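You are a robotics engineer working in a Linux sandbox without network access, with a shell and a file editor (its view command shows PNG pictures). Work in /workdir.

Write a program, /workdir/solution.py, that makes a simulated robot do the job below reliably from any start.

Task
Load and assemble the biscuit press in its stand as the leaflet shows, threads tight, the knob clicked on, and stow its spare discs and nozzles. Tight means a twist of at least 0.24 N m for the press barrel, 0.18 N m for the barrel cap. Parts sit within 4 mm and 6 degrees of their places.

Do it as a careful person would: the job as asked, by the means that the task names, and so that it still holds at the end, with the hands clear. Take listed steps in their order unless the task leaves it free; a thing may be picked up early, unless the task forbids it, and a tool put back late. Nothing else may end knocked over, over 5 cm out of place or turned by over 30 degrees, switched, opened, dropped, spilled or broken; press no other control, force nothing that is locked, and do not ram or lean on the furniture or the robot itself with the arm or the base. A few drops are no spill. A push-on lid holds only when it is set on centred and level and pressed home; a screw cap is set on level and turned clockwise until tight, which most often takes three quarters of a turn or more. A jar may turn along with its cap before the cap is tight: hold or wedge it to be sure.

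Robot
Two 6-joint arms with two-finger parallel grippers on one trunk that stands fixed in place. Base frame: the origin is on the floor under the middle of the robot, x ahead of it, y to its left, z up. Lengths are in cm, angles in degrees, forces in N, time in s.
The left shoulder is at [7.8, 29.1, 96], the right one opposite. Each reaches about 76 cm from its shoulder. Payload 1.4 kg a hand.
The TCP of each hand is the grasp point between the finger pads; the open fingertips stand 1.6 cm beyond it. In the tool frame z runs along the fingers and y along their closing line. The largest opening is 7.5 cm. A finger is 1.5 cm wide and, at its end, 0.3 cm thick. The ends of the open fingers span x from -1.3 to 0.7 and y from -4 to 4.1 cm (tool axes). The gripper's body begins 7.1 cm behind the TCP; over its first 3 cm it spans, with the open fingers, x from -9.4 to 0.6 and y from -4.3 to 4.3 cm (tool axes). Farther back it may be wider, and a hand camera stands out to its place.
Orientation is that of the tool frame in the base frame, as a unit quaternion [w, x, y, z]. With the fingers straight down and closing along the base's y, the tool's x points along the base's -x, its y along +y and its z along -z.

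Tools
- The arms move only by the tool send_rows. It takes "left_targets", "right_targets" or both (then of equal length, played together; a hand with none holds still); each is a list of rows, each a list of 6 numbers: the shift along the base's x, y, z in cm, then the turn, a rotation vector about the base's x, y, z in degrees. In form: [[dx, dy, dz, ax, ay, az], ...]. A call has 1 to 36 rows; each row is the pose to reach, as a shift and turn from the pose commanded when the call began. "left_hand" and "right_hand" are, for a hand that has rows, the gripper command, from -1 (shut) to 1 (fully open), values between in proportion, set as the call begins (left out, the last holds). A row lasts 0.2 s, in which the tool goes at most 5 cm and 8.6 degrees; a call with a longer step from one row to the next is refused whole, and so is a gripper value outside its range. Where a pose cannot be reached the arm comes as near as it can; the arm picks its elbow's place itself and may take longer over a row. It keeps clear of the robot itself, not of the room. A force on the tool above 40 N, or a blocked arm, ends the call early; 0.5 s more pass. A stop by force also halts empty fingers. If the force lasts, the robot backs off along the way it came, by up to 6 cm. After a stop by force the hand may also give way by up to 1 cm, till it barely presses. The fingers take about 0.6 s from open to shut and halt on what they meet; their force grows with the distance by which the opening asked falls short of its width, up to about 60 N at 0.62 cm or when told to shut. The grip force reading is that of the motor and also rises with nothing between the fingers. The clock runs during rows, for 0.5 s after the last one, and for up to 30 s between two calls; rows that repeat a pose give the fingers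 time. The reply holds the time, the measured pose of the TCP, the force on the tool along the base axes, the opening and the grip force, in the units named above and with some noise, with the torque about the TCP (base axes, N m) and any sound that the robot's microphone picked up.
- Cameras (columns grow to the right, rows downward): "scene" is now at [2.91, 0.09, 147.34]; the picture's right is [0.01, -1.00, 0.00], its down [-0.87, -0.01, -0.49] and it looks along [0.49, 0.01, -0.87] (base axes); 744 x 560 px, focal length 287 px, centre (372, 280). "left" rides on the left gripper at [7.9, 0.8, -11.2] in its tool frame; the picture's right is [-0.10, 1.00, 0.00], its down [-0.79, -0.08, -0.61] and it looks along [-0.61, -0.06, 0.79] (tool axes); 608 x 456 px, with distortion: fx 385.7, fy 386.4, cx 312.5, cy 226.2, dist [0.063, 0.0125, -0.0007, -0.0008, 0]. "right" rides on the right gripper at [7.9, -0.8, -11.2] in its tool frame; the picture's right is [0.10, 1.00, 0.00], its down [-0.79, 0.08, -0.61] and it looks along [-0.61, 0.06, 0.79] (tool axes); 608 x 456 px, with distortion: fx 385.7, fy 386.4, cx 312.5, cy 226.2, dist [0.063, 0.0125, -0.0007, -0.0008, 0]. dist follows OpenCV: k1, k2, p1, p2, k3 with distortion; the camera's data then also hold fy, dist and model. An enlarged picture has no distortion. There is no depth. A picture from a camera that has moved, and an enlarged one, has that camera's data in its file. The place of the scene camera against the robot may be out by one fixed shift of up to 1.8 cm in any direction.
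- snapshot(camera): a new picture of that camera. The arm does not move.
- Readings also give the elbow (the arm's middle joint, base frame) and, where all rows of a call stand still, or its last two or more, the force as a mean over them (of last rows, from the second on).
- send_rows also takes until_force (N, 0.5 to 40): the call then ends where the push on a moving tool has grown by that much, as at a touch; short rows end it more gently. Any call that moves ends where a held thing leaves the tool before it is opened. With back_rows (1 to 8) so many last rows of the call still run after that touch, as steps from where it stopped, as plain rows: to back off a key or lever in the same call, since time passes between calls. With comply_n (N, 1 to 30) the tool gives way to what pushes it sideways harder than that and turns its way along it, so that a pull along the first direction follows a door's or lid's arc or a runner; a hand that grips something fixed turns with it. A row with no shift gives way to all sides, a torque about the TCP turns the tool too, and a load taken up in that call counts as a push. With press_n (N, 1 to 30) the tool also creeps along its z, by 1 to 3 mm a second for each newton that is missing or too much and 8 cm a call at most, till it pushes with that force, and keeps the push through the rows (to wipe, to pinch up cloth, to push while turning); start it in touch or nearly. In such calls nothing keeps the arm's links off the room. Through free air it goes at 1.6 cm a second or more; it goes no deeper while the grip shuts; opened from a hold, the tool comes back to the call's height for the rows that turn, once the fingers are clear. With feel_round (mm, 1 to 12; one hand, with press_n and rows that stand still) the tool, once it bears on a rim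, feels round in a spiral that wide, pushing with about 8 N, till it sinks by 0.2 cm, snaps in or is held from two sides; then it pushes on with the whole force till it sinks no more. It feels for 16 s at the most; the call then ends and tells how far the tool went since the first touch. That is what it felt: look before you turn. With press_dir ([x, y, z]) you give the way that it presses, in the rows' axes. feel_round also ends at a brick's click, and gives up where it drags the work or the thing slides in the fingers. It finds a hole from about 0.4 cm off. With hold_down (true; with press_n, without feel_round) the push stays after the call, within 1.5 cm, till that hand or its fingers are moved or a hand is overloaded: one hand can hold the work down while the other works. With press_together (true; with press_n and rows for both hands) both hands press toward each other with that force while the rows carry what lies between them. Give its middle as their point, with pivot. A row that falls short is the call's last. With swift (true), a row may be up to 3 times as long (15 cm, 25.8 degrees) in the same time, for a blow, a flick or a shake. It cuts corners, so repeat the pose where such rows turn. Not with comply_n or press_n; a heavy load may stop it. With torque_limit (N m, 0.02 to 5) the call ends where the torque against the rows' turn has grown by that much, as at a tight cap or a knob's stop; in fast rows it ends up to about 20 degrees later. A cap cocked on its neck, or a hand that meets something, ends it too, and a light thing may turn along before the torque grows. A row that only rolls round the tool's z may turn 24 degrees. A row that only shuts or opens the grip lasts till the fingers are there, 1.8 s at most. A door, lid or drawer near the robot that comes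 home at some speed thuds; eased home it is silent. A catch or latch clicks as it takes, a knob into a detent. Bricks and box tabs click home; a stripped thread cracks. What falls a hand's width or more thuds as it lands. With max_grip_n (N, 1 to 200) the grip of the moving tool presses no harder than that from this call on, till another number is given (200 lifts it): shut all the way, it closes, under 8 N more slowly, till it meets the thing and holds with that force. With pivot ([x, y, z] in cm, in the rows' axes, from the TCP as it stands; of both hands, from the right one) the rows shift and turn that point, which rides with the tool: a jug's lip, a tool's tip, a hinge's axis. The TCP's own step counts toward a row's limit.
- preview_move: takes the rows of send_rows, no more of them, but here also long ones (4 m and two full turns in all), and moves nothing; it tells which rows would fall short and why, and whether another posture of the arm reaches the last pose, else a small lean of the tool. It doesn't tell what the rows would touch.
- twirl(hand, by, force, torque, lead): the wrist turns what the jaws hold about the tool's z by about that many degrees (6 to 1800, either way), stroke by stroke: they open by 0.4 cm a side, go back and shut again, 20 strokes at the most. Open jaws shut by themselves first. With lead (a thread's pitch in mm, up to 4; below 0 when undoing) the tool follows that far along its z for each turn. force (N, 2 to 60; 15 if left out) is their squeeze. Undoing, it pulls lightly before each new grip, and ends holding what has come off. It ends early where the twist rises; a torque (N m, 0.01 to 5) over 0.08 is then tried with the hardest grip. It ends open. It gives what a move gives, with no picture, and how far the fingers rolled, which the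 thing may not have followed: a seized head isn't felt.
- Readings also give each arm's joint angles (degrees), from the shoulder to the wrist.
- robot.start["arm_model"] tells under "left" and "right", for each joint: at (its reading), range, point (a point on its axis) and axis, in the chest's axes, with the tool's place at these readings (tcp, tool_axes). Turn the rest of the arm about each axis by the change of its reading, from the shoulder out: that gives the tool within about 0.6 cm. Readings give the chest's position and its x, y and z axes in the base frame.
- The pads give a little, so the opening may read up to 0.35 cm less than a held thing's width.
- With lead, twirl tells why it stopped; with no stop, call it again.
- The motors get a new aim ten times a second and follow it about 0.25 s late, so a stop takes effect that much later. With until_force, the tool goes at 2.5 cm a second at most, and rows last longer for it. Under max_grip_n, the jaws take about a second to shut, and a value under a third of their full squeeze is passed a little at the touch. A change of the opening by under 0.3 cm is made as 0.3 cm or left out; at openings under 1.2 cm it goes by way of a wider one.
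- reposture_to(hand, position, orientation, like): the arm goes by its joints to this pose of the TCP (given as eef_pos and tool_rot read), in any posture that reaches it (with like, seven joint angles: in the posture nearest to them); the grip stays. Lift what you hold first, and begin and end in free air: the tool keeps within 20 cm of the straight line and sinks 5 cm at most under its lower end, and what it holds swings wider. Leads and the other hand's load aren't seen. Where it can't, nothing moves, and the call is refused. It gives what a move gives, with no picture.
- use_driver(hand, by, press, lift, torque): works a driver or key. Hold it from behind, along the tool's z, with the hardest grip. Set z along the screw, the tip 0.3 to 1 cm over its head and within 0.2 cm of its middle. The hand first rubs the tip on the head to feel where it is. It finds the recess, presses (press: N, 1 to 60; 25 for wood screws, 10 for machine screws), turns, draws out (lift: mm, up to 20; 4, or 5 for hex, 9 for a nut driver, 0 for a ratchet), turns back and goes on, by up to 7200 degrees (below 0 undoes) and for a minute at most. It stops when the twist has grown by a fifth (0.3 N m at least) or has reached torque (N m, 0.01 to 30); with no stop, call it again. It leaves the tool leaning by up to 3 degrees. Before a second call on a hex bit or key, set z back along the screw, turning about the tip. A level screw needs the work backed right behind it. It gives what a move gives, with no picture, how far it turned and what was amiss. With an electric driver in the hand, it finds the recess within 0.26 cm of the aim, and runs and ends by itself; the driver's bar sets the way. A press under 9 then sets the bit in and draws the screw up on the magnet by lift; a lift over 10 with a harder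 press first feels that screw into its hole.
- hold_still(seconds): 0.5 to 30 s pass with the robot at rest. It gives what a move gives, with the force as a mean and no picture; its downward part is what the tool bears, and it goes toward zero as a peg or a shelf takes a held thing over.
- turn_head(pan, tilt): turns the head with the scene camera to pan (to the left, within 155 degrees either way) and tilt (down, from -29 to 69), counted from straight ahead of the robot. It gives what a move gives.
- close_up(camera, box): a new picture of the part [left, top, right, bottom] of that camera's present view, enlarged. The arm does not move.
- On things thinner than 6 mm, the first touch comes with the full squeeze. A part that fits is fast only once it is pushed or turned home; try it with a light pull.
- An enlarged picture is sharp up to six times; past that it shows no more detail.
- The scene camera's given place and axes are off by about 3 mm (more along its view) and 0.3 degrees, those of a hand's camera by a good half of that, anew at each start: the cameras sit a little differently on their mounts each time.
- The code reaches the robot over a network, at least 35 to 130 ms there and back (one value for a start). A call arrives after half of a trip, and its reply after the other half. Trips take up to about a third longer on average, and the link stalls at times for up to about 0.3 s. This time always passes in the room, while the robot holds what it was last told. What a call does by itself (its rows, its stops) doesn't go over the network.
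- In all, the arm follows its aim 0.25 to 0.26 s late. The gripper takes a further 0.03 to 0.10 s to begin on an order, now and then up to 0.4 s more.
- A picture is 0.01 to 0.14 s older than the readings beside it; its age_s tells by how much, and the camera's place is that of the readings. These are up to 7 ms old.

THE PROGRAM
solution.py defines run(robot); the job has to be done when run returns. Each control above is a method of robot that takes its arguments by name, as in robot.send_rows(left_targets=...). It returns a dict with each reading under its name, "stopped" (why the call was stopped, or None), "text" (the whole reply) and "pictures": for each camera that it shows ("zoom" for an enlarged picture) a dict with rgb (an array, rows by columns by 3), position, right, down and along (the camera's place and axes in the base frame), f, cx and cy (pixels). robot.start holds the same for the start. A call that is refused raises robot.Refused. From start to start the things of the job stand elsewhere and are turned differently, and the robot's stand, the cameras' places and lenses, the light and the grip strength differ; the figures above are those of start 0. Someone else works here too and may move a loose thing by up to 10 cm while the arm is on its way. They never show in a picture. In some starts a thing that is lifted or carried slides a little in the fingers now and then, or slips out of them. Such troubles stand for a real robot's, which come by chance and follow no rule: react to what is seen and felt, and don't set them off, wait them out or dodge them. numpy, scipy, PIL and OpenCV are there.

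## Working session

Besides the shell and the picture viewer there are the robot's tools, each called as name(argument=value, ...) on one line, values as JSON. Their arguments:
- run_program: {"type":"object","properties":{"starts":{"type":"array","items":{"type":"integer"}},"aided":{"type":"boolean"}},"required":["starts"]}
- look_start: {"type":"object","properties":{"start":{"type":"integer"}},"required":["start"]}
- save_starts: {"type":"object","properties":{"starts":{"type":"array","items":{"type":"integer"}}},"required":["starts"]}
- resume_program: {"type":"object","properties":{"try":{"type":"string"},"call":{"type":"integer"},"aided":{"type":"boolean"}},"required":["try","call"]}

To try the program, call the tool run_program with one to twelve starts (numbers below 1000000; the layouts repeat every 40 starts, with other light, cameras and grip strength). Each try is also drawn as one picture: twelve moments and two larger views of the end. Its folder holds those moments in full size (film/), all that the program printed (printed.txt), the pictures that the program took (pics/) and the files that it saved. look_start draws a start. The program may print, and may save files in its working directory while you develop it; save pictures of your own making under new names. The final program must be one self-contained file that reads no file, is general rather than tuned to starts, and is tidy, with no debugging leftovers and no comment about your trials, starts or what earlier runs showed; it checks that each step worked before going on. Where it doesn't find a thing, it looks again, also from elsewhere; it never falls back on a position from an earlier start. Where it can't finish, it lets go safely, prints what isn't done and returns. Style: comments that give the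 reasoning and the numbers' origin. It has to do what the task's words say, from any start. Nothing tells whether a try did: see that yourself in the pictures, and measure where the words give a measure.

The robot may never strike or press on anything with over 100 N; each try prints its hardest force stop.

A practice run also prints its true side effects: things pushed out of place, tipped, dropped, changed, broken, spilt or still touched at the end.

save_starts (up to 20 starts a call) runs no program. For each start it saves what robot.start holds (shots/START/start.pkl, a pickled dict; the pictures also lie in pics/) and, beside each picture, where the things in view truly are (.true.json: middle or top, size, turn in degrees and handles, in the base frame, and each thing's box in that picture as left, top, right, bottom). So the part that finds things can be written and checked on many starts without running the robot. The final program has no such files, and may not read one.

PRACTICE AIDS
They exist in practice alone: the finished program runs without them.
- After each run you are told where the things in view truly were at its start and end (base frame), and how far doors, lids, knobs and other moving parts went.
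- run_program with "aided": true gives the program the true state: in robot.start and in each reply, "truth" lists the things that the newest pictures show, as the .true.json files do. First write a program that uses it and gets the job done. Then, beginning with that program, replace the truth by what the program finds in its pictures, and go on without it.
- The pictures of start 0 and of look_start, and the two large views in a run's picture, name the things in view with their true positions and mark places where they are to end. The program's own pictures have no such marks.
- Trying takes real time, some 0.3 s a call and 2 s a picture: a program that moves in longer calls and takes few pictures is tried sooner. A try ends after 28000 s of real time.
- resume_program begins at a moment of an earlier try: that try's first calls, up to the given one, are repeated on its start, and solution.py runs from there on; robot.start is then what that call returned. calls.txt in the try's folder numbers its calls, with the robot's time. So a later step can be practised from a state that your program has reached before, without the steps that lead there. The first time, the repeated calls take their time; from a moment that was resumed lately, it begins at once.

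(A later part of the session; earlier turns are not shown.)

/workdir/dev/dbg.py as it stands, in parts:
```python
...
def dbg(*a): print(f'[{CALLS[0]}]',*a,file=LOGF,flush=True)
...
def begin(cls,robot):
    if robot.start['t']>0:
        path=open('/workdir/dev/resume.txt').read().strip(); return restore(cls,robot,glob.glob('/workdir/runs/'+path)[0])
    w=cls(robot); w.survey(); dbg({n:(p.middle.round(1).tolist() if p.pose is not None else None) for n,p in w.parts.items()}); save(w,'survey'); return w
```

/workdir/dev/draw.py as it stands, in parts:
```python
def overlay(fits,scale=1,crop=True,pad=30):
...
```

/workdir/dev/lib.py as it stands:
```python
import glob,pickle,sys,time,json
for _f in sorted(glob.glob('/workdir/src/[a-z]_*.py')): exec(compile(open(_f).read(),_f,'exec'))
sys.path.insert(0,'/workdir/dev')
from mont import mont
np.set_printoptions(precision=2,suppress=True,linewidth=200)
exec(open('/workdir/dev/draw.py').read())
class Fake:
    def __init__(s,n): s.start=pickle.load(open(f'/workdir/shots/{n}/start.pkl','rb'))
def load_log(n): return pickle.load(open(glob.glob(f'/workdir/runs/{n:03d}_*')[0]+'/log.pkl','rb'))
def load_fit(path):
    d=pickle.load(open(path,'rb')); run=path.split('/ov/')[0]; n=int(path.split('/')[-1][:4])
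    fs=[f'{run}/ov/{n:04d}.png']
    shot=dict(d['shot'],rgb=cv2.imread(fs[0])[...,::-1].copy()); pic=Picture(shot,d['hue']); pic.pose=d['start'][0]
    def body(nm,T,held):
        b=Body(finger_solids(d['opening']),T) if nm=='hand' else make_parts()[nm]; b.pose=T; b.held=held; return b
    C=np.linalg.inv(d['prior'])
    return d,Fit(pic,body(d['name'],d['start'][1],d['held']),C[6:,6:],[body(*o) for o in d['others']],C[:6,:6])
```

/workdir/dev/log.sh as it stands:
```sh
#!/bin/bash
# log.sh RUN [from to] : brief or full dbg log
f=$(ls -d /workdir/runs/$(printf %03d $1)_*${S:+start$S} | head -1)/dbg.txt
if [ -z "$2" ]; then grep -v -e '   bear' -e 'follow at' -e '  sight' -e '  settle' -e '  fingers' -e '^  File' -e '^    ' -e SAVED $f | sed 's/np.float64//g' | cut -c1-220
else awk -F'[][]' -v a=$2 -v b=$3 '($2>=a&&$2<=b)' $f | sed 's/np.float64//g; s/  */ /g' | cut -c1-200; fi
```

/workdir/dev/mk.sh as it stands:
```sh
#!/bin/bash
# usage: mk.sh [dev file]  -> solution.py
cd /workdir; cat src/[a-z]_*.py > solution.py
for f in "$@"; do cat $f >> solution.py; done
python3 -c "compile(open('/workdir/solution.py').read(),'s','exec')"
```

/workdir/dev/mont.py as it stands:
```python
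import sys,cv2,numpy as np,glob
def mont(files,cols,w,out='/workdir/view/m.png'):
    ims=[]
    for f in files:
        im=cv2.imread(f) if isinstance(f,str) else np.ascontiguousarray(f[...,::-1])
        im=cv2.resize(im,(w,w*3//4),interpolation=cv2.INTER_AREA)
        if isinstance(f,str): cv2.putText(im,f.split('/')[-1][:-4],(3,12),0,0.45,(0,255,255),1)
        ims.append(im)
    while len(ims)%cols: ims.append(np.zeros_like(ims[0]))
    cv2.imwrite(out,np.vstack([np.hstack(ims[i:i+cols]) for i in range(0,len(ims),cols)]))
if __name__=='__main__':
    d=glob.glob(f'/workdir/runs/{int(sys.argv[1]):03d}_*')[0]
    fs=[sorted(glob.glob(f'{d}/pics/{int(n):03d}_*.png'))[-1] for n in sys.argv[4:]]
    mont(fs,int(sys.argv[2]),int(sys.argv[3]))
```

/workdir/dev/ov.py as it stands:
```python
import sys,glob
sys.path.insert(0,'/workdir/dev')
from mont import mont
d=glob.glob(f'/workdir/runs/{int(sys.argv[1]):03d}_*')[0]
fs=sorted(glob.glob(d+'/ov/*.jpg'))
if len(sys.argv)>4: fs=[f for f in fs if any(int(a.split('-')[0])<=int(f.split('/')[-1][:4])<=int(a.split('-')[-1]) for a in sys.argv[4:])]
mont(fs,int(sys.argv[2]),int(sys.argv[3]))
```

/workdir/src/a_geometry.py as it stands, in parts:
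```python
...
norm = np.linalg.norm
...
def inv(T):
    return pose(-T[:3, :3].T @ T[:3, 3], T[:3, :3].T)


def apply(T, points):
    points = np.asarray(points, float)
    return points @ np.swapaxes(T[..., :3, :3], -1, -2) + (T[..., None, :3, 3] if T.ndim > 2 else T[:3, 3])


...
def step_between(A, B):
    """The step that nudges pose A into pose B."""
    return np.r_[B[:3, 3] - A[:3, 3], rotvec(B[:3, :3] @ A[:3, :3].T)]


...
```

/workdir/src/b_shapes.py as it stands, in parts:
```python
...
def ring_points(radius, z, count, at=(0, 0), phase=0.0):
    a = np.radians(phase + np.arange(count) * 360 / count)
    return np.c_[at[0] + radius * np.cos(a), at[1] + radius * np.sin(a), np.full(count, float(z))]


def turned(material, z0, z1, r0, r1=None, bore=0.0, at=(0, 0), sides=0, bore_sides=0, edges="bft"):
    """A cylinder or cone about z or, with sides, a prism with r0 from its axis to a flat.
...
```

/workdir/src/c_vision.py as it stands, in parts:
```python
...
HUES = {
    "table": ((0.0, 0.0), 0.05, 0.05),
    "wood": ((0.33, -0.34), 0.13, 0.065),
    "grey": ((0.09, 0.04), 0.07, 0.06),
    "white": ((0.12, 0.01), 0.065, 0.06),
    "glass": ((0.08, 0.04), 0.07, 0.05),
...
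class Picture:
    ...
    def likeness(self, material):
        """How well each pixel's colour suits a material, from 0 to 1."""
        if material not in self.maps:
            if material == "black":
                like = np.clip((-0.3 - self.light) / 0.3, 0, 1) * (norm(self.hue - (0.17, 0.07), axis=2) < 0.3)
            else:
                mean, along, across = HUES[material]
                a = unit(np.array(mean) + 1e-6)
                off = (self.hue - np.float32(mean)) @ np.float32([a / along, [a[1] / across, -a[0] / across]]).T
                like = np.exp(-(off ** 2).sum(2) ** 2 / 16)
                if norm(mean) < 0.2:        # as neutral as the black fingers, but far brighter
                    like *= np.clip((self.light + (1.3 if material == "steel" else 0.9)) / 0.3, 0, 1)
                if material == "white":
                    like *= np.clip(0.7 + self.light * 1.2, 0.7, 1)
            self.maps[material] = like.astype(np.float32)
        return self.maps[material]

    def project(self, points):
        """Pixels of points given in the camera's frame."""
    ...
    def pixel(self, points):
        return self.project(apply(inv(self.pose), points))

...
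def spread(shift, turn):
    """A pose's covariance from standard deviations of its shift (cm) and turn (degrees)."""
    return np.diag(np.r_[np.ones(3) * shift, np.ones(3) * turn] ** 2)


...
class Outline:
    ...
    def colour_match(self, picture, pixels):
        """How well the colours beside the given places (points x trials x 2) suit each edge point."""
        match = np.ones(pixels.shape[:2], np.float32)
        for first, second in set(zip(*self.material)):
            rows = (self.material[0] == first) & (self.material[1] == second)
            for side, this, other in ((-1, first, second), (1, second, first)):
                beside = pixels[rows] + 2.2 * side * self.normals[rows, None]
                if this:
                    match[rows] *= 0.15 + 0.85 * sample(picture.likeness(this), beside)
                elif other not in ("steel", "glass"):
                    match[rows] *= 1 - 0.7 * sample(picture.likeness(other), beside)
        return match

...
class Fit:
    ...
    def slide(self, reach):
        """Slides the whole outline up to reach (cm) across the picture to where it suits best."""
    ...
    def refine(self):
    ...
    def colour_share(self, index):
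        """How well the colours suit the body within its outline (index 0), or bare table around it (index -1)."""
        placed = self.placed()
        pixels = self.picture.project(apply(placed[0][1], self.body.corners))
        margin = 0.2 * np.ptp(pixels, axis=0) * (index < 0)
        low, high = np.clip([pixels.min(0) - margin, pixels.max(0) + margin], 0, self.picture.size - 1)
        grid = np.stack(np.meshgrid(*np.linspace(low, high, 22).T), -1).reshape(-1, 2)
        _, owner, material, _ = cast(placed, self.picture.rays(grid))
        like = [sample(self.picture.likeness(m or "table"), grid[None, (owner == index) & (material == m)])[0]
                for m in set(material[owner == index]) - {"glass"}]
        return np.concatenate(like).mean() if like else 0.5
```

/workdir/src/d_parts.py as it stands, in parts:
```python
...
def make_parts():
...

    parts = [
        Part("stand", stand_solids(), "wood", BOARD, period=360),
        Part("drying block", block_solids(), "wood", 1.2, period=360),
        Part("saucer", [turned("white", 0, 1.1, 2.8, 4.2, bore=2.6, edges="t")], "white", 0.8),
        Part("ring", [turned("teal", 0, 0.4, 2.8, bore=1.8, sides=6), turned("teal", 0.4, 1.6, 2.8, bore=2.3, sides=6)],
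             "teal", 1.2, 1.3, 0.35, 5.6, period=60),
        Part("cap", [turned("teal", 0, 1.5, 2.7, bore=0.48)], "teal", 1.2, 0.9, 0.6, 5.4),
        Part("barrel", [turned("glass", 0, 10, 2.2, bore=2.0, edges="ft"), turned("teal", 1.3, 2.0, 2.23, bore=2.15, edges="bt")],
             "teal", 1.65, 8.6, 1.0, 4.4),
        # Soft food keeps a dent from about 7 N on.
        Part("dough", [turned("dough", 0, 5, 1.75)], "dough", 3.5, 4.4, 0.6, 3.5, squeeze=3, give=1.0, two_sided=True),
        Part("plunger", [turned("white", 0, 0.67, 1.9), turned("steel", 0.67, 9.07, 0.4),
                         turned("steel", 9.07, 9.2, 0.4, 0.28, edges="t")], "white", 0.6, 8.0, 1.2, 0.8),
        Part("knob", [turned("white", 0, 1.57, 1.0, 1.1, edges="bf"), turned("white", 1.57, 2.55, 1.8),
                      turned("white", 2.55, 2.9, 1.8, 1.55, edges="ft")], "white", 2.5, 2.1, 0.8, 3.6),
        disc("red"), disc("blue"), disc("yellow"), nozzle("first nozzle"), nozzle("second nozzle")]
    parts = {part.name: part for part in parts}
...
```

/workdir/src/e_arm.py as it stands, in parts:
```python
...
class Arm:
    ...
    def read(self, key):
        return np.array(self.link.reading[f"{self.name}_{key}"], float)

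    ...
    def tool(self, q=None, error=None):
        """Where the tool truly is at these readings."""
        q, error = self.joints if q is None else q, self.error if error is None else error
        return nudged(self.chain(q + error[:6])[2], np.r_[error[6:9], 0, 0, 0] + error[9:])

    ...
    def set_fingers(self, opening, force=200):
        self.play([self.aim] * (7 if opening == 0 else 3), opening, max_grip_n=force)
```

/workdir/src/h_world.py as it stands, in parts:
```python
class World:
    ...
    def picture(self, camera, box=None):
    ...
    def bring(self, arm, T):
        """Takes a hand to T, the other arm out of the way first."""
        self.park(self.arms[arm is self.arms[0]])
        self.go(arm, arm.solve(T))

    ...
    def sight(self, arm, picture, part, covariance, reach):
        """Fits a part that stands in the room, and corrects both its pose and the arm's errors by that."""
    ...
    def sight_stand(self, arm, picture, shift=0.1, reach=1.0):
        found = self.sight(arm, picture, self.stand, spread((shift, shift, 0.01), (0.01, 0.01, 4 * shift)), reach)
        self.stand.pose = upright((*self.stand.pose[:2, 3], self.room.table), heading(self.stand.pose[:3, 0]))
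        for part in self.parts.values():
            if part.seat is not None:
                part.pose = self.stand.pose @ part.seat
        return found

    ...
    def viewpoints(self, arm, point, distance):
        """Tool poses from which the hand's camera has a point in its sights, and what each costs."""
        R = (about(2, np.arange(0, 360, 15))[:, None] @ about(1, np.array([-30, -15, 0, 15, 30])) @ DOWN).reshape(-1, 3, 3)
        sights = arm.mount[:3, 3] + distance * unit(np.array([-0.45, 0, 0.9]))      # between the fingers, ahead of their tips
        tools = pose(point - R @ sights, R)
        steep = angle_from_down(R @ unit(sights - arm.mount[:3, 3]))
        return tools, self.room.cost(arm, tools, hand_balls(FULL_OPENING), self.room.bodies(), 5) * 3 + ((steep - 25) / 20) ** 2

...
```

```bash
cd /workdir && dev/log.sh 24 338 470 | cut -c1-150 | grep -v 'sight stand'; python3 dev/ov.py 24 4 400 338-472
```

```text
[338] take ('left', (0.5), 'tilt', (0.0)) 0.5s
[340] sight barrel False sc 0.06 seen 38 cam [-0.19 -0.12 0. 0. -0.06 0.1 ] body [ 0.07 0.06 0. -0.09 0.13 0.04]
[340] sight_load dough True sc 0.38 seen 18 cam [-0. 0. 0. 0. 0. -0.] body [ 0.06 -0.17 -0.19 0.25 0.26 0.01]
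[347] settle 7 calls, miss [ 0.1 -0.05 0.14] [-0.34 -0.1 -0.06]
[348] sight barrel False sc 0.04 seen 39 cam [-0.19 -0.11 0.01 0.03 -0.09 0.1 ] body [ 0.08 0.06 0. -0.14 0.19 0.06]
[348] sight_load dough True sc 0.34 seen 19 cam [ 0. 0. 0. -0. 0. 0.] body [-0.06 -0.03 -0.14 -0.03 -0.48 -0. ]
[355] settle 7 calls, miss [-0.05 -0.03 0.25] [-0.3 0.72 -0.07]
[356] follow at [44.41 3.04 87.02] miss [-0.09 0.1 -0.21 0.26 0.21 -0. ] F [-0.1 0.7 -0.4]
[357] follow at [44.18 3.35 86.61] miss [ 0.09 -0.17 0.11 -0.21 -0.32 -0.1 ] F [ 1.6 -1.7 0.1]
[358] follow at [44.26 3.07 86.41] miss [ 0.03 0.08 -0.11 0.25 -0.1 0. ] F [ 0.2 -1.4 -0.8]
[359] follow at [44.25 3.14 86.29] miss [ 0.04 0.02 -0.16 0.09 -0.12 0. ] F [ 2.1 -1.2 0.5]
[360] follow at [44.28 2.94 85.81] miss [ 0.04 0.2 -0.02 0.23 0.12 0.43] F [-0.6 0.3 0.2]
[361] follow at [44.26 3.22 85.31] miss [ 0.03 -0.05 -0. -0.11 -0.12 0.03] F [ 2.5 -1.5 0.7]
[362] follow at [44.37 3.02 85.04] miss [-0.06 0.14 -0.23 0.09 0.1 0.13] F [-0.1 -0.9 -1.8]
[363] follow at [44.35 3.15 84.64] miss [-0.04 0.02 -0.1 0.02 0.03 0.03] F [ 0.8 0. -0.4]
[364] follow at [44.34 3. 84.27] miss [-0.03 0.15 -0.13 0.17 0.04 0.13] F [-1.6 2.3 -1.5]
[365] follow at [44.42 3.08 83.97] miss [-0.1 0.07 -0.2 0.16 0.18 0.03] F [-0.2 0.5 -0.5]
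[366] follow at [44.2 3.22 83.26] miss [ 0.09 -0.06 0.21 0.03 -0.11 0.03] F [-1.1 1.6 -2.1]
[367] follow at [44.22 3.31 82.98] miss [ 0.06 -0.11 0.09 -0.31 -0.21 0.04] F [ 0.4 -1.1 -0.2]
[367] lower -0.19179823638909 0.1s
[368] fingers 4.3 -> 4.32 0.0
[370] sight dough True sc 0.32 seen 4 cam [ 0. -0.01 0. 0. -0. -0. ] body [-0.01 0.11 -0.04 -0.95 -0.04 -0. ]
[370] SEAT dough [-5.91 0. 2.96] 0.9477477374498009 h roll[43.4, 3.9, 78.5]y68t0
[370] SAVED dough
[371] fingers 2.8 -> 2.83 0.0
[373] sight plunger True sc 0.83 seen 36 cam [ 0.03 0.03 0.14 -0.36 -0.29 0. ] body [-0.27 0.26 -0.01 0.3 0.23 0.55]
[375] settle 2 calls, miss [ 0. -0.01 -0.06] [-0.21 -0.38 0.29]
[377] sight plunger True sc 0.75 seen 41 cam [ 0.01 0.02 -0.01 -0.06 0.03 -0. ] body [-0.01 -0.02 0. 0.07 -0.04 -0.35]
[378] settle 1 calls, miss [ 0.02 0.05 -0.01] [ 0.01 -0.03 0.14]
[379] fingers 0 -> 0.67 42.0
[380] take ('left', (0.5), 'tilt', (15.0)) 0.3s
[382] sight barrel True sc 0.30 seen 24 cam [-0.06 -0.25 0.02 0.12 -0.05 0.05] body [ 0.02 0.08 -0. -0.18 0.05 -0.07]
[382] sight_load plunger True sc 0.69 seen 35 cam [ 0. -0. -0. 0. 0. -0.] body [-0.06 0.06 0.09 -0.24 -0.27 0.01]
[389] settle 7 calls, miss [-0.08 0.14 -0.09] [0.07 0.16 0.19]
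[390] sight barrel True sc 0.32 seen 25 cam [-0.01 -0.11 0.01 0.06 -0.04 0.01] body [-0.01 0.05 -0. -0.15 0.02 -0.08]
[390] sight_load plunger True sc 0.70 seen 34 cam [-0. -0. -0. -0. 0. -0.] body [ 0. 0. 0. -0.02 -0.13 -0.06]
[392] settle 2 calls, miss [-0.02 -0.05 -0.03] [-0.06 0.26 0.15]
[393] follow at [44.38 3.25 87.32] miss [ 0.01 0.08 -0.21 0.02 0.07 0.09] F [ 1.2 -1.2 0.9]
[394] follow at [44.37 3.36 86.88] miss [-0. -0.01 0.14 -0.1 -0.07 -0.01] F [ 0.7 -0.7 -1.2]
[395] follow at [44.25 3.35 86.61] miss [ 0.1 0.01 -0.03 -0.17 -0.17 0.09] F [ 4.2 -2. 2.2]
[396] follow at [44.33 3.35 86.57] miss [ 0.04 -0.01 -0.25 -0.02 -0.1 0.01] F [ 1.8 -1.1 -0.2]
[397] follow at [44.3 3.37 86.57] miss [ 0.1 -0.06 -0.3 0.16 0.15 0.01] F [ 2.4 -2.2 0.8]
[398] follow at [44.35 3.43 86.53] miss [ 0.02 -0.14 -0.25 -0.21 -0.14 -0.13] F [ 2.6 -1.1 2.5]
[399] follow at [44.35 3.43 86.53] miss [ 0.07 -0.01 -0.3 0.01 -0.19 0.03] F [ 2.5 -2.8 2.9]
[400] follow at [44.3 3.41 86.51] miss [-0.03 -0.08 -0.29 -0.19 0.17 -0.07] F [ 2. -1.2 2.4]
[401] follow at [44.39 3.49 86.55] miss [ 0.11 -0.22 -0.32 -0.2 -0.08 -0.13] F [ 1.6 -1.5 3.2]
[402] follow at [44.39 3.49 86.52] miss [-0.01 -0.02 -0.28 0.18 0.36 -0.01] F [ 0.1 -0.2 1.1]
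[403] follow at [44.35 3.42 86.57] miss [-0.01 -0.19 -0.34 -0.44 0.32 -0.15] F [ 2.2 -2.4 2.9]
[404] follow at [44.45 3.55 86.53] miss [ 0.1 -0.14 -0.25 -0.02 -0.16 -0.08] F [ 1.1 -1.9 1.9]
[405] follow at [44.41 3.52 86.55] miss [-0.16 -0.07 -0.32 -0.19 0.59 -0.14] F [ 4.8 -2.5 4. ]
[406] follow at [44.43 3.45 86.55] miss [ 0.04 -0.24 -0.28 -0.69 -0.01 -0.16] F [ 1.8 -0.9 2.4]
[407] follow at [44.45 3.45 86.63] miss [ 0.02 0.1 -0.38 0.15 0.13 0.11] F [ 3.9 -2.3 3.2]
[408] follow at [44.4 3.38 86.58] miss [-0.18 -0.11 -0.26 -0.42 0.52 -0.18] F [ 2.8 -1.5 2.9]
[409] follow at [44.45 3.45 86.6 ] miss [ 0.19 -0.16 -0.3 -0.15 -0.08 -0.02] F [0.1 0.3 1.8]
[410] follow at [44.45 3.49 86.61] miss [-0.18 0.03 -0.33 0.32 0.45 -0.1 ] F [ 1.5 -1.3 2.9]
[410] lower 4.942820492975656 0.1s
[411] fingers 1.6 -> 1.56 0.0
[413] sight plunger True sc 0.46 seen 25 cam [ 0.02 -0.01 0.02 0.02 0.02 -0. ] body [-0.11 0.02 -0.13 -1.5 -2.58 0. ]
[413] SEAT plunger [-5.84 -0.11 7.87] 2.9870274769727105 lunger[43.5, 3.7, 85.6]y-126t0 r knob[33.6, 0.5, 74.4]y-49t0
[413] SAVED plunger
[414] fingers 7.4 -> 7.43 0.1
[416] sight cap True sc 0.74 seen 28 cam [-0.01 -0.01 -0.11 -0.01 -0.14 -0. ] body [-0.58 0.15 0. 0.01 0.11 0.05]
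[418] settle 2 calls, miss [ 0. -0. 0.22] [ 0.13 -0.08 -0.15]
[420] sight cap True sc 0.76 seen 29 cam [-0.05 0. -0.02 -0.06 -0.09 0. ] body [0.03 0.02 0. 0.05 0.08 0.36]
[422] settle 2 calls, miss [-0. 0.01 -0.12] [-0.34 0.26 -0.24]
[423] fingers 0 -> 5.29 24.8
[424] take ('left', (0.7), 'tilt', (8.0)) 0.3s
[426] sight plunger False sc 0.00 seen 3 cam [0. 0. 0. 0. 0. 0.] body [0. 0. 0. 0. 0. 0.]
[426] sight_load cap True sc 0.72 seen 27 cam [ 0. 0. -0. 0. 0. -0.] body [-0.03 -0.03 0.01 0.14 -0.7 0.14]
[427] settle 1 calls, miss [ 0.05 -0. 0.24] [-0.16 -0.09 0.23]
[428] sight plunger False sc 0.00 seen 2 cam [0. 0. 0. 0. 0. 0.] body [0. 0. 0. 0. 0. 0.]
[428] sight_load cap True sc 0.73 seen 27 cam [ 0. 0. 0. 0. 0. -0.] body [-0. -0. -0. -0.1 0.02 0.06]
[431] settle 3 calls, miss [-0.01 0.03 0.26] [0.08 0.07 0.02]
[432] sight plunger False sc 0.00 seen 2 cam [0. 0. 0. 0. 0. 0.] body [0. 0. 0. 0. 0. 0.]
[432] sight_load cap True sc 0.72 seen 27 cam [-0. 0. 0. -0. 0. -0.] body [ 0. -0. -0. 0.06 -0.06 0.02]
[439] settle 7 calls, miss [-0.05 -0.08 0.21] [-0.32 0.23 -0.03]
[440] follow at [44.05 3.6 91.23] miss [ 0.02 -0.01 -0.21 -0.01 -0.05 0. ] F [-0.1 -1.2 0.2]
[441] follow at [44.05 3.6 91.06] miss [ 0.02 -0.01 -0.12 -0.02 -0.05 0. ] F [ 1.7 -2.5 0.6]
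[442] follow at [44.04 3.62 90.84] miss [ 0.03 -0.03 -0.08 -0.02 -0.05 -0.1 ] F [ 1.1 -0.6 -0.9]
[443] follow at [43.97 3.69 90.57] miss [ 0.1 -0.09 -0.03 -0.2 -0.23 0. ] F [ 0.7 -1.4 0.4]
[444] follow at [44.06 3.6 90.53] miss [ 0.01 -0.01 -0.25 -0.01 -0.03 0. ] F [-0.2 0. 1.1]
[445] follow at [44.07 3.69 90.22] miss [ 0.01 -0.1 -0.19 -0.11 0.02 -0.02] F [ 1.3 -1.9 0.1]
[446] follow at [43.97 3.6 89.98] miss [ 0.1 -0.01 -0.26 0.03 -0.12 0.08] F [-0.2 0.2 0.6]
[447] follow at [43.87 3.52 89.74] miss [ 0.2 0.08 -0.26 -0.1 -0.11 0.18] F [ 1.9 -0.3 0.5]
[448] follow at [44.06 3.72 89.38] miss [ 0.02 -0.12 -0.14 -0.26 0.3 0.07] F [0.3 0.5 1.4]
[449] follow at [44.06 3.61 89.18] miss [ 0.03 -0.02 -0.3 -0.19 0.37 0.17] F [0.3 0.2 1.9]
[450] follow at [44.13 3.7 89.19] miss [-0.04 -0.1 -0.51 -0.26 0.44 0.07] F [ 0.2 -0.8 2.9]
[451] follow at [44.21 3.73 89.18] miss [-0.11 -0.14 -0.49 -0.12 0.58 -0.03] F [-1.3 1.3 1.1]
[451] lower 2.9071646332703693 0.1s
[452] fingers 6.2 -> 6.26 0.0
[453] turning_range ('left', (7.500000000870506), 180.0) 0.1s
[454] fingers 6.6000000000000005 -> 6.55 0.1
[457] settle 1 calls, miss [-0.01 -0.1 -0.08] [-0.02 -0.04 0.06]
[466] settle 7 calls, miss [ 0.21 -0.12 0.05] [-0.32 -0.51 0.05]
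[467] fingers 0 -> 5.82 40.6
[468] bear 12.0 z 87.48 lag -3.21 F [-3.5 3.8 10.6] M [-0.06 -0.09 0.59]
[468] stroke (10.0, True) 0.0s
[470] fingers 6.6000000000000005 -> 6.65 0.2
```

View /workdir/view/m.png

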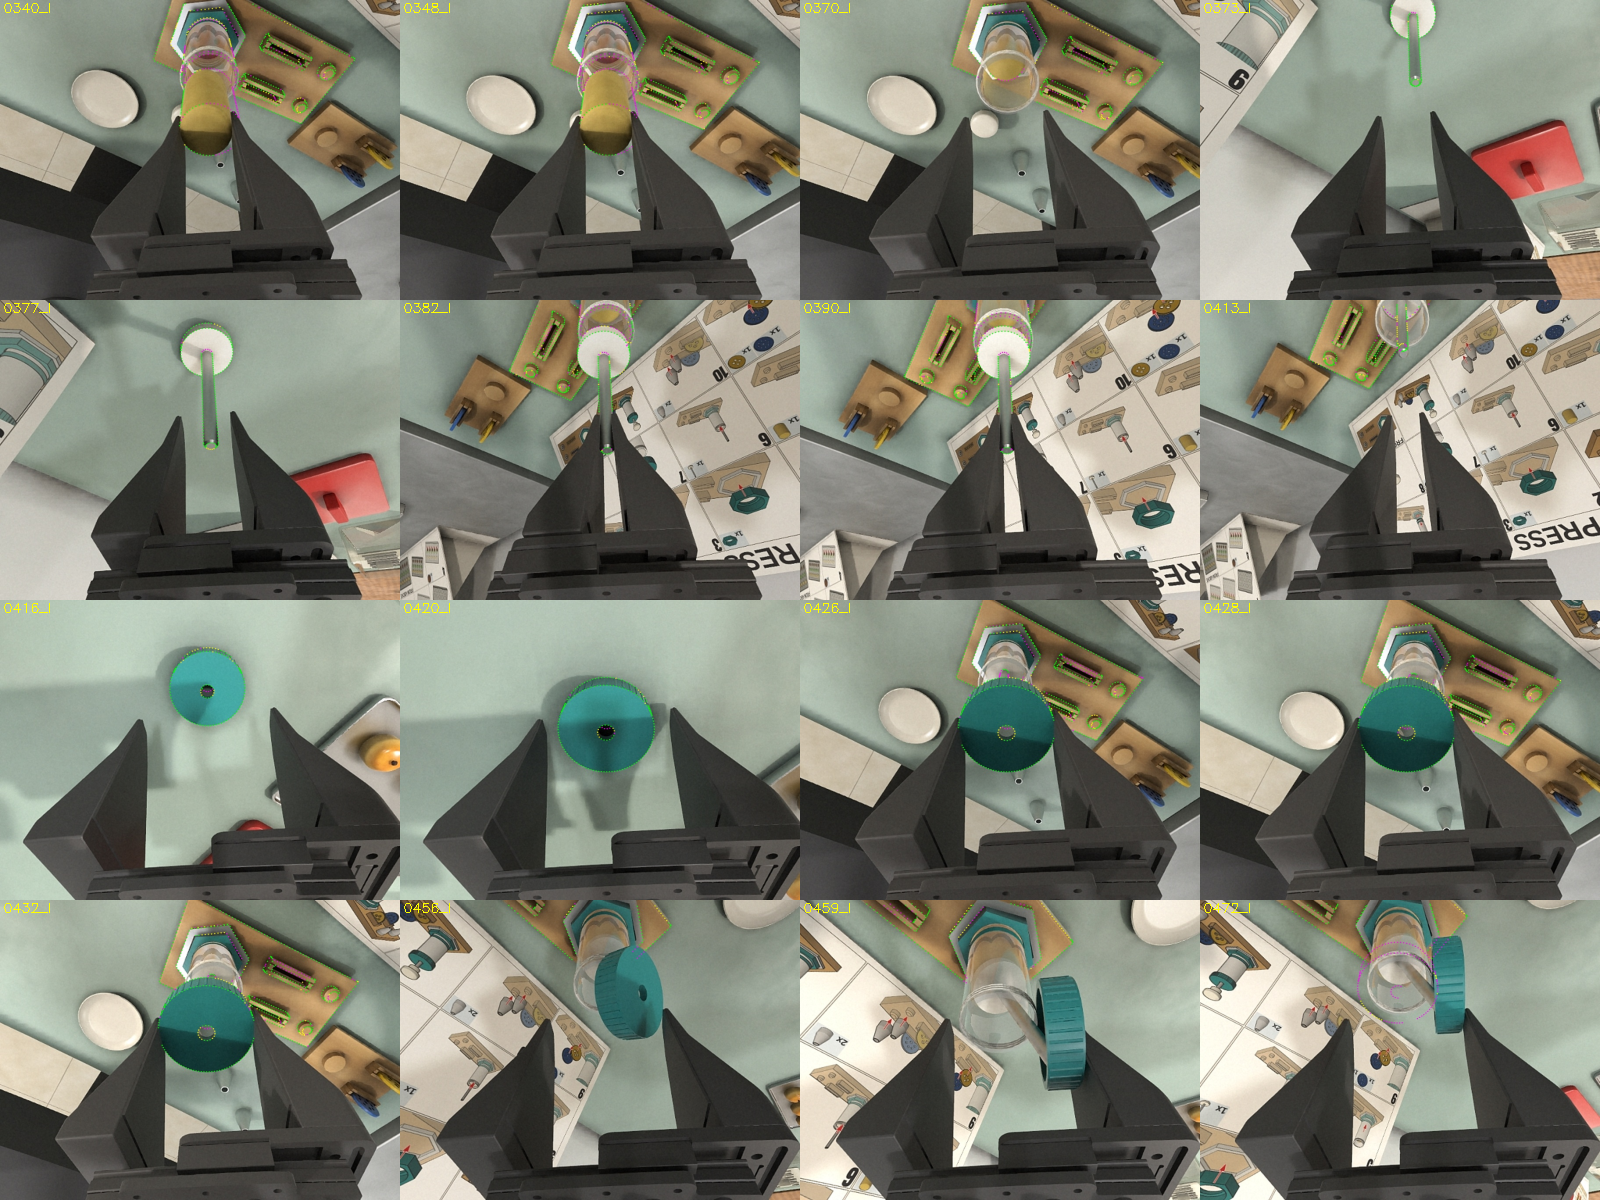

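```bash
cd /workdir && cat > dev/exp12.py <<'E'
def run(robot):
    w=begin(Job,robot); arm=w.arms[0]; P=w.parts
    try:
        for k,(p,d) in enumerate(((P['plunger'],16),(P['barrel'],17))):
            pt=apply(P['barrel'].pose,Z*(12 if k==0 else 9)); tools,costs=w.viewpoints(arm,pt,d+3)
            if k==0: arm.set_fingers(7.5)
            else: costs=costs+np.array([6*np.exp(-(norm(step_between(arm.tool(),T)[3:])/40)**2) for T in tools])
            w.bring(arm,tools[costs.argmin()]); pic=w.picture('left'); w.sight_stand(arm,pic); w.sight(arm,pic,P['barrel'],spread(0.1,0.3),0.3); w.sight(arm,pic,P['plunger'],spread(0.1,0.3),0.3)
            c=pic.pixel(pt[None])[0]; w.picture('left',[c[0]-100,c[1]-75,c[0]+100,c[1]+75])
    except Exception: dbg(traceback.format_exc())
E
echo '024_*/state_413.pkl' > dev/resume.txt; dev/mk.sh dev/dbg.py dev/exp12.py
```

```text
(no output)
```

resume_program(try="024_start9", call=413, aided=true)

```text
start 9: the program ran to its end; ended at 755 s after 7 calls; force stops 0; side effects: none; picture: runs/025_start9/film.png
truly, at the start (base frame, cm): press stand middle [44.6, -1.9, 74.9], turned -80.0 degrees; six-sided end ring middle [29.5, 21.8, 73.8], turned 70.0 degrees; pattern disc middle [42.0, -18.1, 75.4], turned -87.0 degrees; pattern disc middle [44.4, -25.3, 76.4], turned -87.0 degrees; pattern disc middle [40.1, -25.5, 76.4], turned -87.0 degrees; chilled dough roll middle [29.1, 10.0, 75.9], turned 93.0 degrees; plunger middle [47.8, 24.3, 77.6], turned 13.0 degrees; piping nozzle middle [30.6, -7.6, 74.9], turned -70.0 degrees; piping nozzle middle [25.8, -15.2, 74.9], turned 140.0 degrees; press barrel middle [40.6, 19.6, 75.3], turned 91.0 degrees; barrel cap middle [31.3, 34.1, 73.7], turned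 106.0 degrees; plunger knob middle [33.6, 0.5, 74.4], turned -49.0 degrees; saucer middle [29.1, 10.0, 73.6], turned 93.0 degrees; drying block middle [42.2, -21.9, 74.4], turned -87.0 degrees; pineapple biscuit middle [33.2, 48.6, 74.5], turned 170.0 degrees; pineapple biscuit middle [27.3, 48.6, 74.5], turned -70.0 degrees
truly, at the end (base frame, cm): press stand middle [44.5, -2.0, 74.9], turned -80.0 degrees; six-sided end ring middle [43.5, 3.7, 76.0], turned -22.0 degrees; pattern disc middle [43.6, 3.8, 75.8], turned 58.0 degrees; pattern disc middle [44.4, -25.3, 76.4], turned -87.0 degrees; pattern disc middle [40.1, -25.5, 76.4], turned -87.0 degrees; chilled dough roll middle [43.4, 3.8, 78.5], turned 68.0 degrees; plunger middle [43.5, 3.7, 85.6], turned -126.0 degrees; piping nozzle middle [30.6, -7.6, 74.9], turned -70.0 degrees; piping nozzle middle [25.8, -15.2, 74.9], turned 140.0 degrees; press barrel middle [43.5, 3.7, 81.0], turned 114.0 degrees; barrel cap middle [31.3, 34.1, 73.7], turned 106.0 degrees; plunger knob middle [33.6, 0.5, 74.4], turned -49.0 degrees; leaflet middle [63.8, -1.4, 86.3], turned -89.0 degrees; saucer middle [29.1, 10.0, 73.6], turned 93.0 degrees; drying block middle [42.2, -21.9, 74.4], turned -87.0 degrees
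```

```bash
cd /workdir; dev/log.sh 25 0 999; ls runs/025*/pics; python3 - <<'E'
import sys,glob; sys.path.insert(0,'dev')
from mont import mont
mont(sorted(glob.glob('runs/025*/ov/*.jpg'))+sorted(glob.glob('runs/025*/pics/*zoom.png')),2,760)
E
```

```text
[414] fingers 7.5 -> 7.5 0.0
[416] sight stand True sc 0.66 seen 157 cam [0.17 0.09 0.06 0. 0.1 0.15] body [-0.08 -0.03 -0. 0. -0. -0.11]
[416] sight barrel False sc 0.14 seen 51 cam [-0.12 -0. -0.02 -0.06 -0.06 0.04] body [0.12 0.04 0.03 0.11 0.27 0.01]
[416] sight plunger True sc 0.28 seen 27 cam [ 0.22 0.03 -0.06 -0.1 0.11 -0.08] body [-0.22 0. 0.1 0.08 -0.26 0.01]
[419] sight stand True sc 0.81 seen 78 cam [-0.14 -0.12 0.11 -0.09 -0.59 -0.09] body [ 0. 0.06 -0. -0. 0. 0.12]
[419] sight barrel True sc 0.39 seen 50 cam [-0.01 0.09 -0. -0.06 0.01 0. ] body [ 0.02 -0.09 0.06 0.15 -0.02 0. ]
[419] sight plunger True sc 0.60 seen 26 cam [-0.29 0.09 -0.03 -0.26 -0.57 -0.03] body [ 0.11 0.04 0.05 0.59 1.36 -0.01]
463_left.json
463_left.png
466_left.json
466_left.png
467_zoom.json
467_zoom.png
469_left.json
469_left.png
470_zoom.json
470_zoom.png
```

View /workdir/view/m.png

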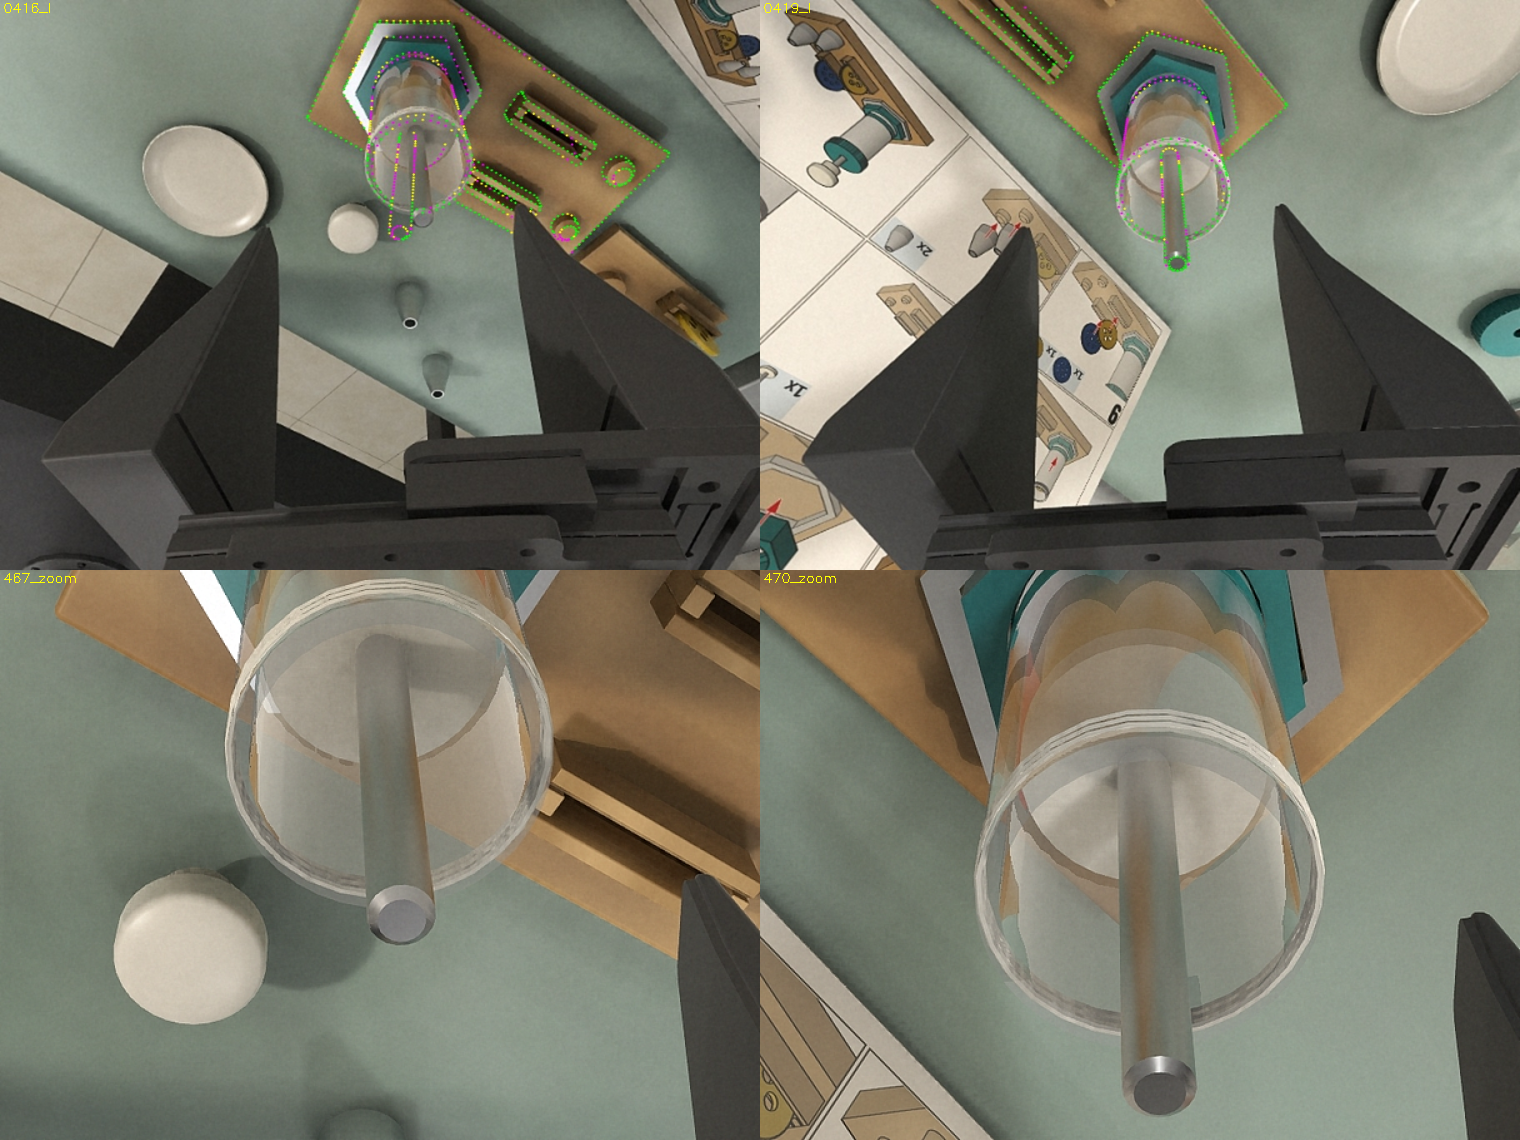

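```bash
cd /workdir && cat > dev/an20.py <<'E'
exec(open('dev/lib.py').read())
ims=[]
def show(f,circles,scale=4,half=(75,56),at=9.5,zoom=None):
    d,ft=load_fit(f); ft.state=d['state']; pic=ft.picture; T=inv(ft.camera)@ft.pose
    c=pic.project(apply(T,[[0,0,at]]))[0]; rgb=np.asarray(pic.shot['rgb'])
    im=cv2.resize(cv2.getRectSubPix(rgb,(2*half[0],2*half[1]),tuple(map(float,c))),None,fx=scale,fy=scale,interpolation=cv2.INTER_CUBIC)
    for (r,z,col) in circles:
        for p in pic.project(apply(T,ring_points(r,z,48))): cv2.circle(im,tuple(int(v) for v in ((p-c)+half)*scale*8),7,col,-1,cv2.LINE_AA,3)
    ims.append(im)
C=[(2.2,10,(255,0,0)),(2.29,9.3,(0,0,255)),(2.2,0,(255,0,0)),(2.29,0.7,(0,0,255))]
show('runs/023_start9/ov/0088_0.pkl',C,3,(140,105),5); show('runs/023_start9/ov/0093_0.pkl',C,3,(140,105),7)
show('runs/023_start9/ov/0115_0.pkl',C,5,(84,63)); show('runs/025_start9/ov/0419_1.pkl',C,5,(84,63))
mont(ims,2,780)
E
python3 dev/an20.py
```

```text
(no output)
```

View /workdir/view/m.png

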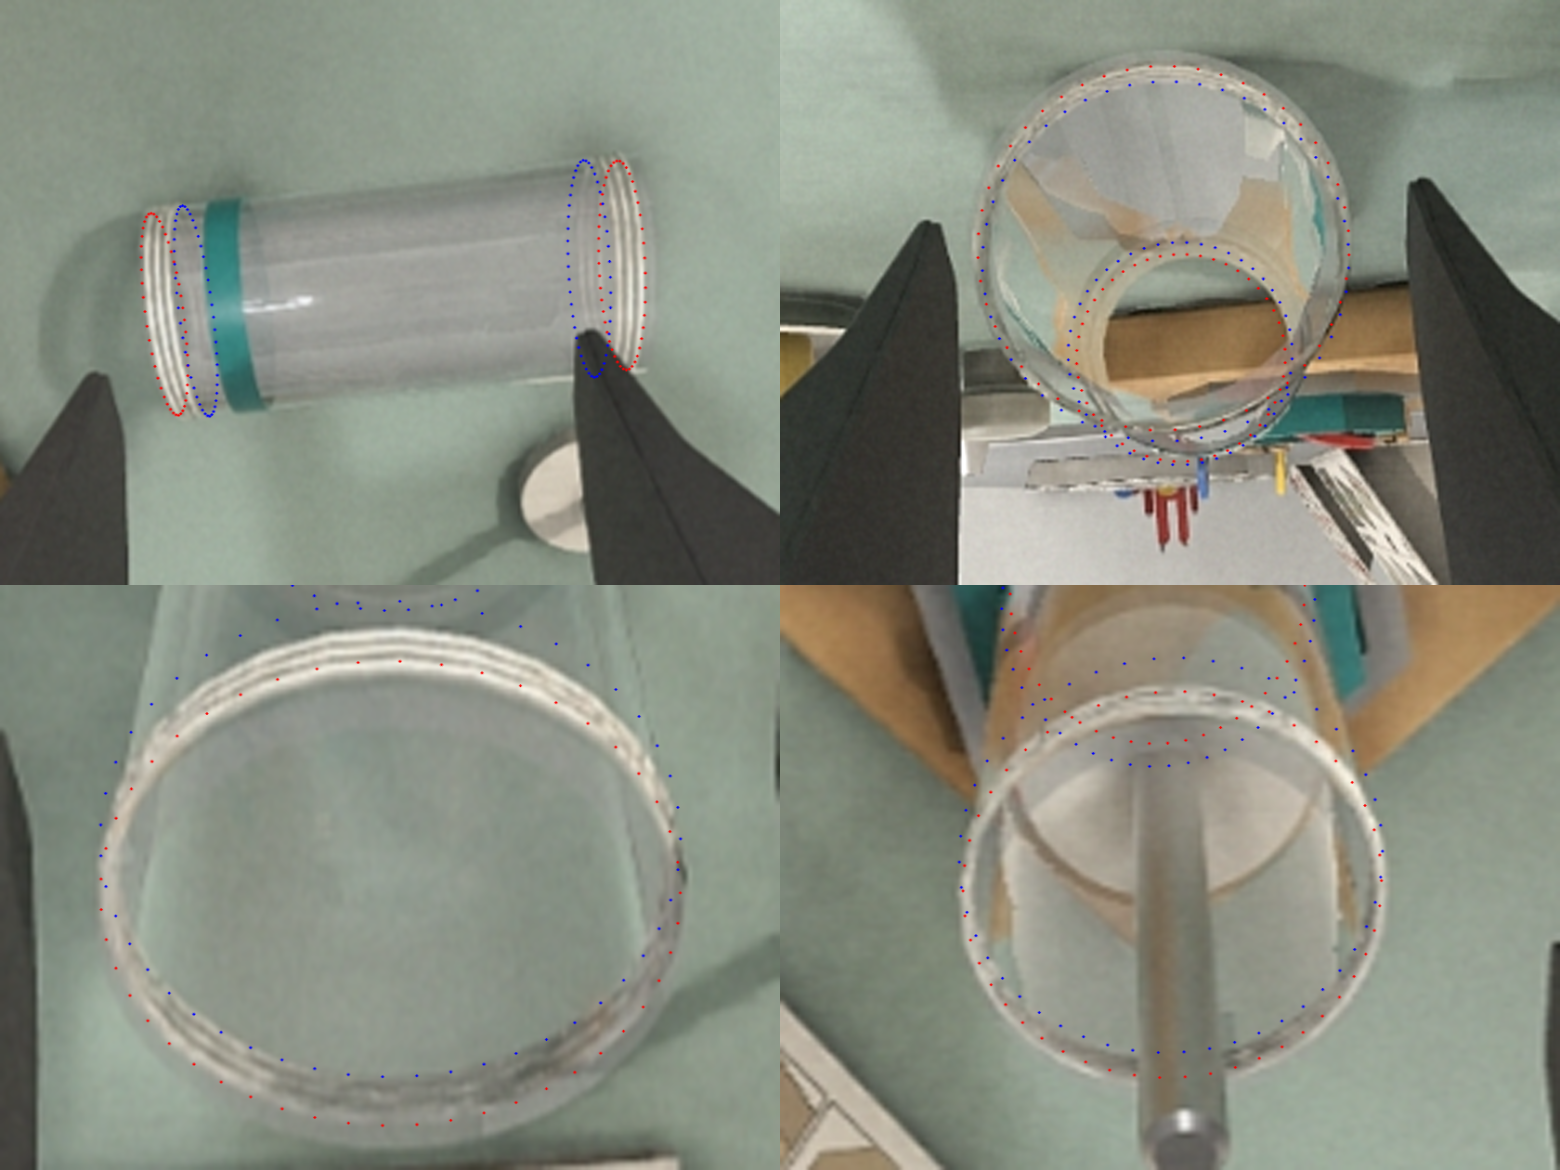

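```bash
cd /workdir && python3 - <<'E'
s=open('src/c_vision.py').read()
s=s.replace('''            else:
                mean, along, across = HUES[material]''','''            elif material == "thread":      # white ridges on clear plastic: lighter than all that is near them
                lighter = cv2.GaussianBlur(self.light, (0, 0), 1) - cv2.GaussianBlur(self.light, (0, 0), 9)
                like = np.clip(lighter / 0.1, 0, 1) * (norm(self.hue - HUES["white"][0], axis=2) < 0.15)
            else:
                mean, along, across = HUES[material]''')
s=s.replace('''                if this:
                    match[rows]''','''                if this and (this, other) != ("glass", "thread"):
                    match[rows]''')
s=s.replace('''- {"glass"}]''','''- {"glass", "thread"}]''')
open('src/c_vision.py','w').write(s)
s=open('src/d_parts.py').read()
s=s.replace('''[turned("glass", 0, 10, 2.2, bore=2.0, edges="ft"), turned("teal", 1.3, 2.0, 2.23, bore=2.15, edges="bt")],
''','''[turned("glass", 0, 10, 2.2, bore=2.0, edges="f"), turned("teal", 1.3, 2.0, 2.23, bore=2.15, edges="bt"),
                        *(turned("thread", z, z + 0.5, 2.26, bore=2.15, edges="bt") for z in (0.07, 9.43))],
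''')
open('src/d_parts.py','w').write(s)
E
cat > dev/an21.py <<'E'
exec(open('dev/lib.py').read())
ims=[]
for f in sorted(glob.glob('runs/02[3-5]*/ov/*.pkl')):
    d,ft=load_fit(f)
    if d['name']!='barrel': continue
    ft.slide(0.5).refine(); print(f[5:8],f[-10:-4],f"{d['score']:.2f} -> {ft.score:.2f} share {ft.colour_share(0):.2f} seen {ft.seen:.0f}",ft.state[:3],ft.state[6:]); ims.append(overlay([ft],3,pad=10))
mont(ims[:20],5,320)
E
python3 dev/an21.py
```

```text
023 0088_0 0.72 -> 0.66 share 0.81 seen 71 [0.05 0.09 0.42] [-0.19  0.14 -0.07  2.19  0.   -0.07]
023 0090_0 0.23 -> 0.29 share 0.23 seen 60 [ 0.03  0.02 -0.15] [-0.27 -0.24  0.03  1.68 -0.12  0.95]
023 0093_0 0.40 -> 0.02 share 0.00 seen 32 [ 0.13  0.1  -0.05] [-0.14 -0.1   0.02 -1.08  0.03 -1.41]
023 0101_0 0.58 -> 0.08 share 0.01 seen 30 [-0.  0. -0.] [ 0.   -0.17  0.2  -0.02 -0.04 -0.05]
023 0111_0 0.49 -> 0.45 share 0.36 seen 62 [-0.06  0.03  0.06] [-0.21  0.22 -0.    0.06  0.17 -1.07]
023 0115_0 0.49 -> 0.44 share 0.44 seen 59 [-0.17  0.05  0.15] [ 0.15 -0.11 -0.02 -0.04  0.41  0.8 ]
023 0121_2 0.30 -> 0.25 share 0.25 seen 58 [ 0. -0.  0.] [-0.05  0.02 -0.09 -0.26  0.93  0.  ]
023 0129_2 0.35 -> 0.28 share 0.33 seen 58 [ 0. -0.  0.] [-0.01  0.   -0.19 -0.61  1.44 -0.01]
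023 0135_2 0.32 -> 0.25 share 0.28 seen 58 [ 0. -0.  0.] [-0.03 -0.01 -0.16 -0.59  1.33  0.01]
023 0325_1 0.30 -> 0.32 share 0.28 seen 48 [ 0.02  0.02 -0.01] [-0.14 -0.18  0.05 -0.18 -0.35  0.04]
024 0340_1 0.06 -> 0.39 share 0.62 seen 44 [-0.22 -0.19  0.  ] [ 0.1   0.08  0.   -0.22  0.03 -0.09]
024 0348_1 0.04 -> 0.41 share 0.65 seen 43 [-0.24 -0.18  0.02] [ 0.11  0.1   0.01 -0.3   0.17 -0.03]
024 0382_1 0.30 -> 0.44 share 0.50 seen 25 [-0.13 -0.26 -0.01] [ 0.03  0.08 -0.   -0.25  0.13 -0.02]
024 0390_1 0.32 -> 0.46 share 0.50 seen 28 [-0.06 -0.11 -0.  ] [ 0.    0.05 -0.   -0.2   0.13 -0.01]
025 0416_1 0.14 -> 0.25 share 0.28 seen 52 [-0.13 -0.05  0.01] [ 0.13  0.04  0.08 -0.32  0.24 -0.  ]
025 0419_1 0.39 -> 0.42 share 0.70 seen 50 [-0.07 -0.08 -0.11] [ 0.02 -0.09  0.11 -0.39  0.24 -0.  ]
```

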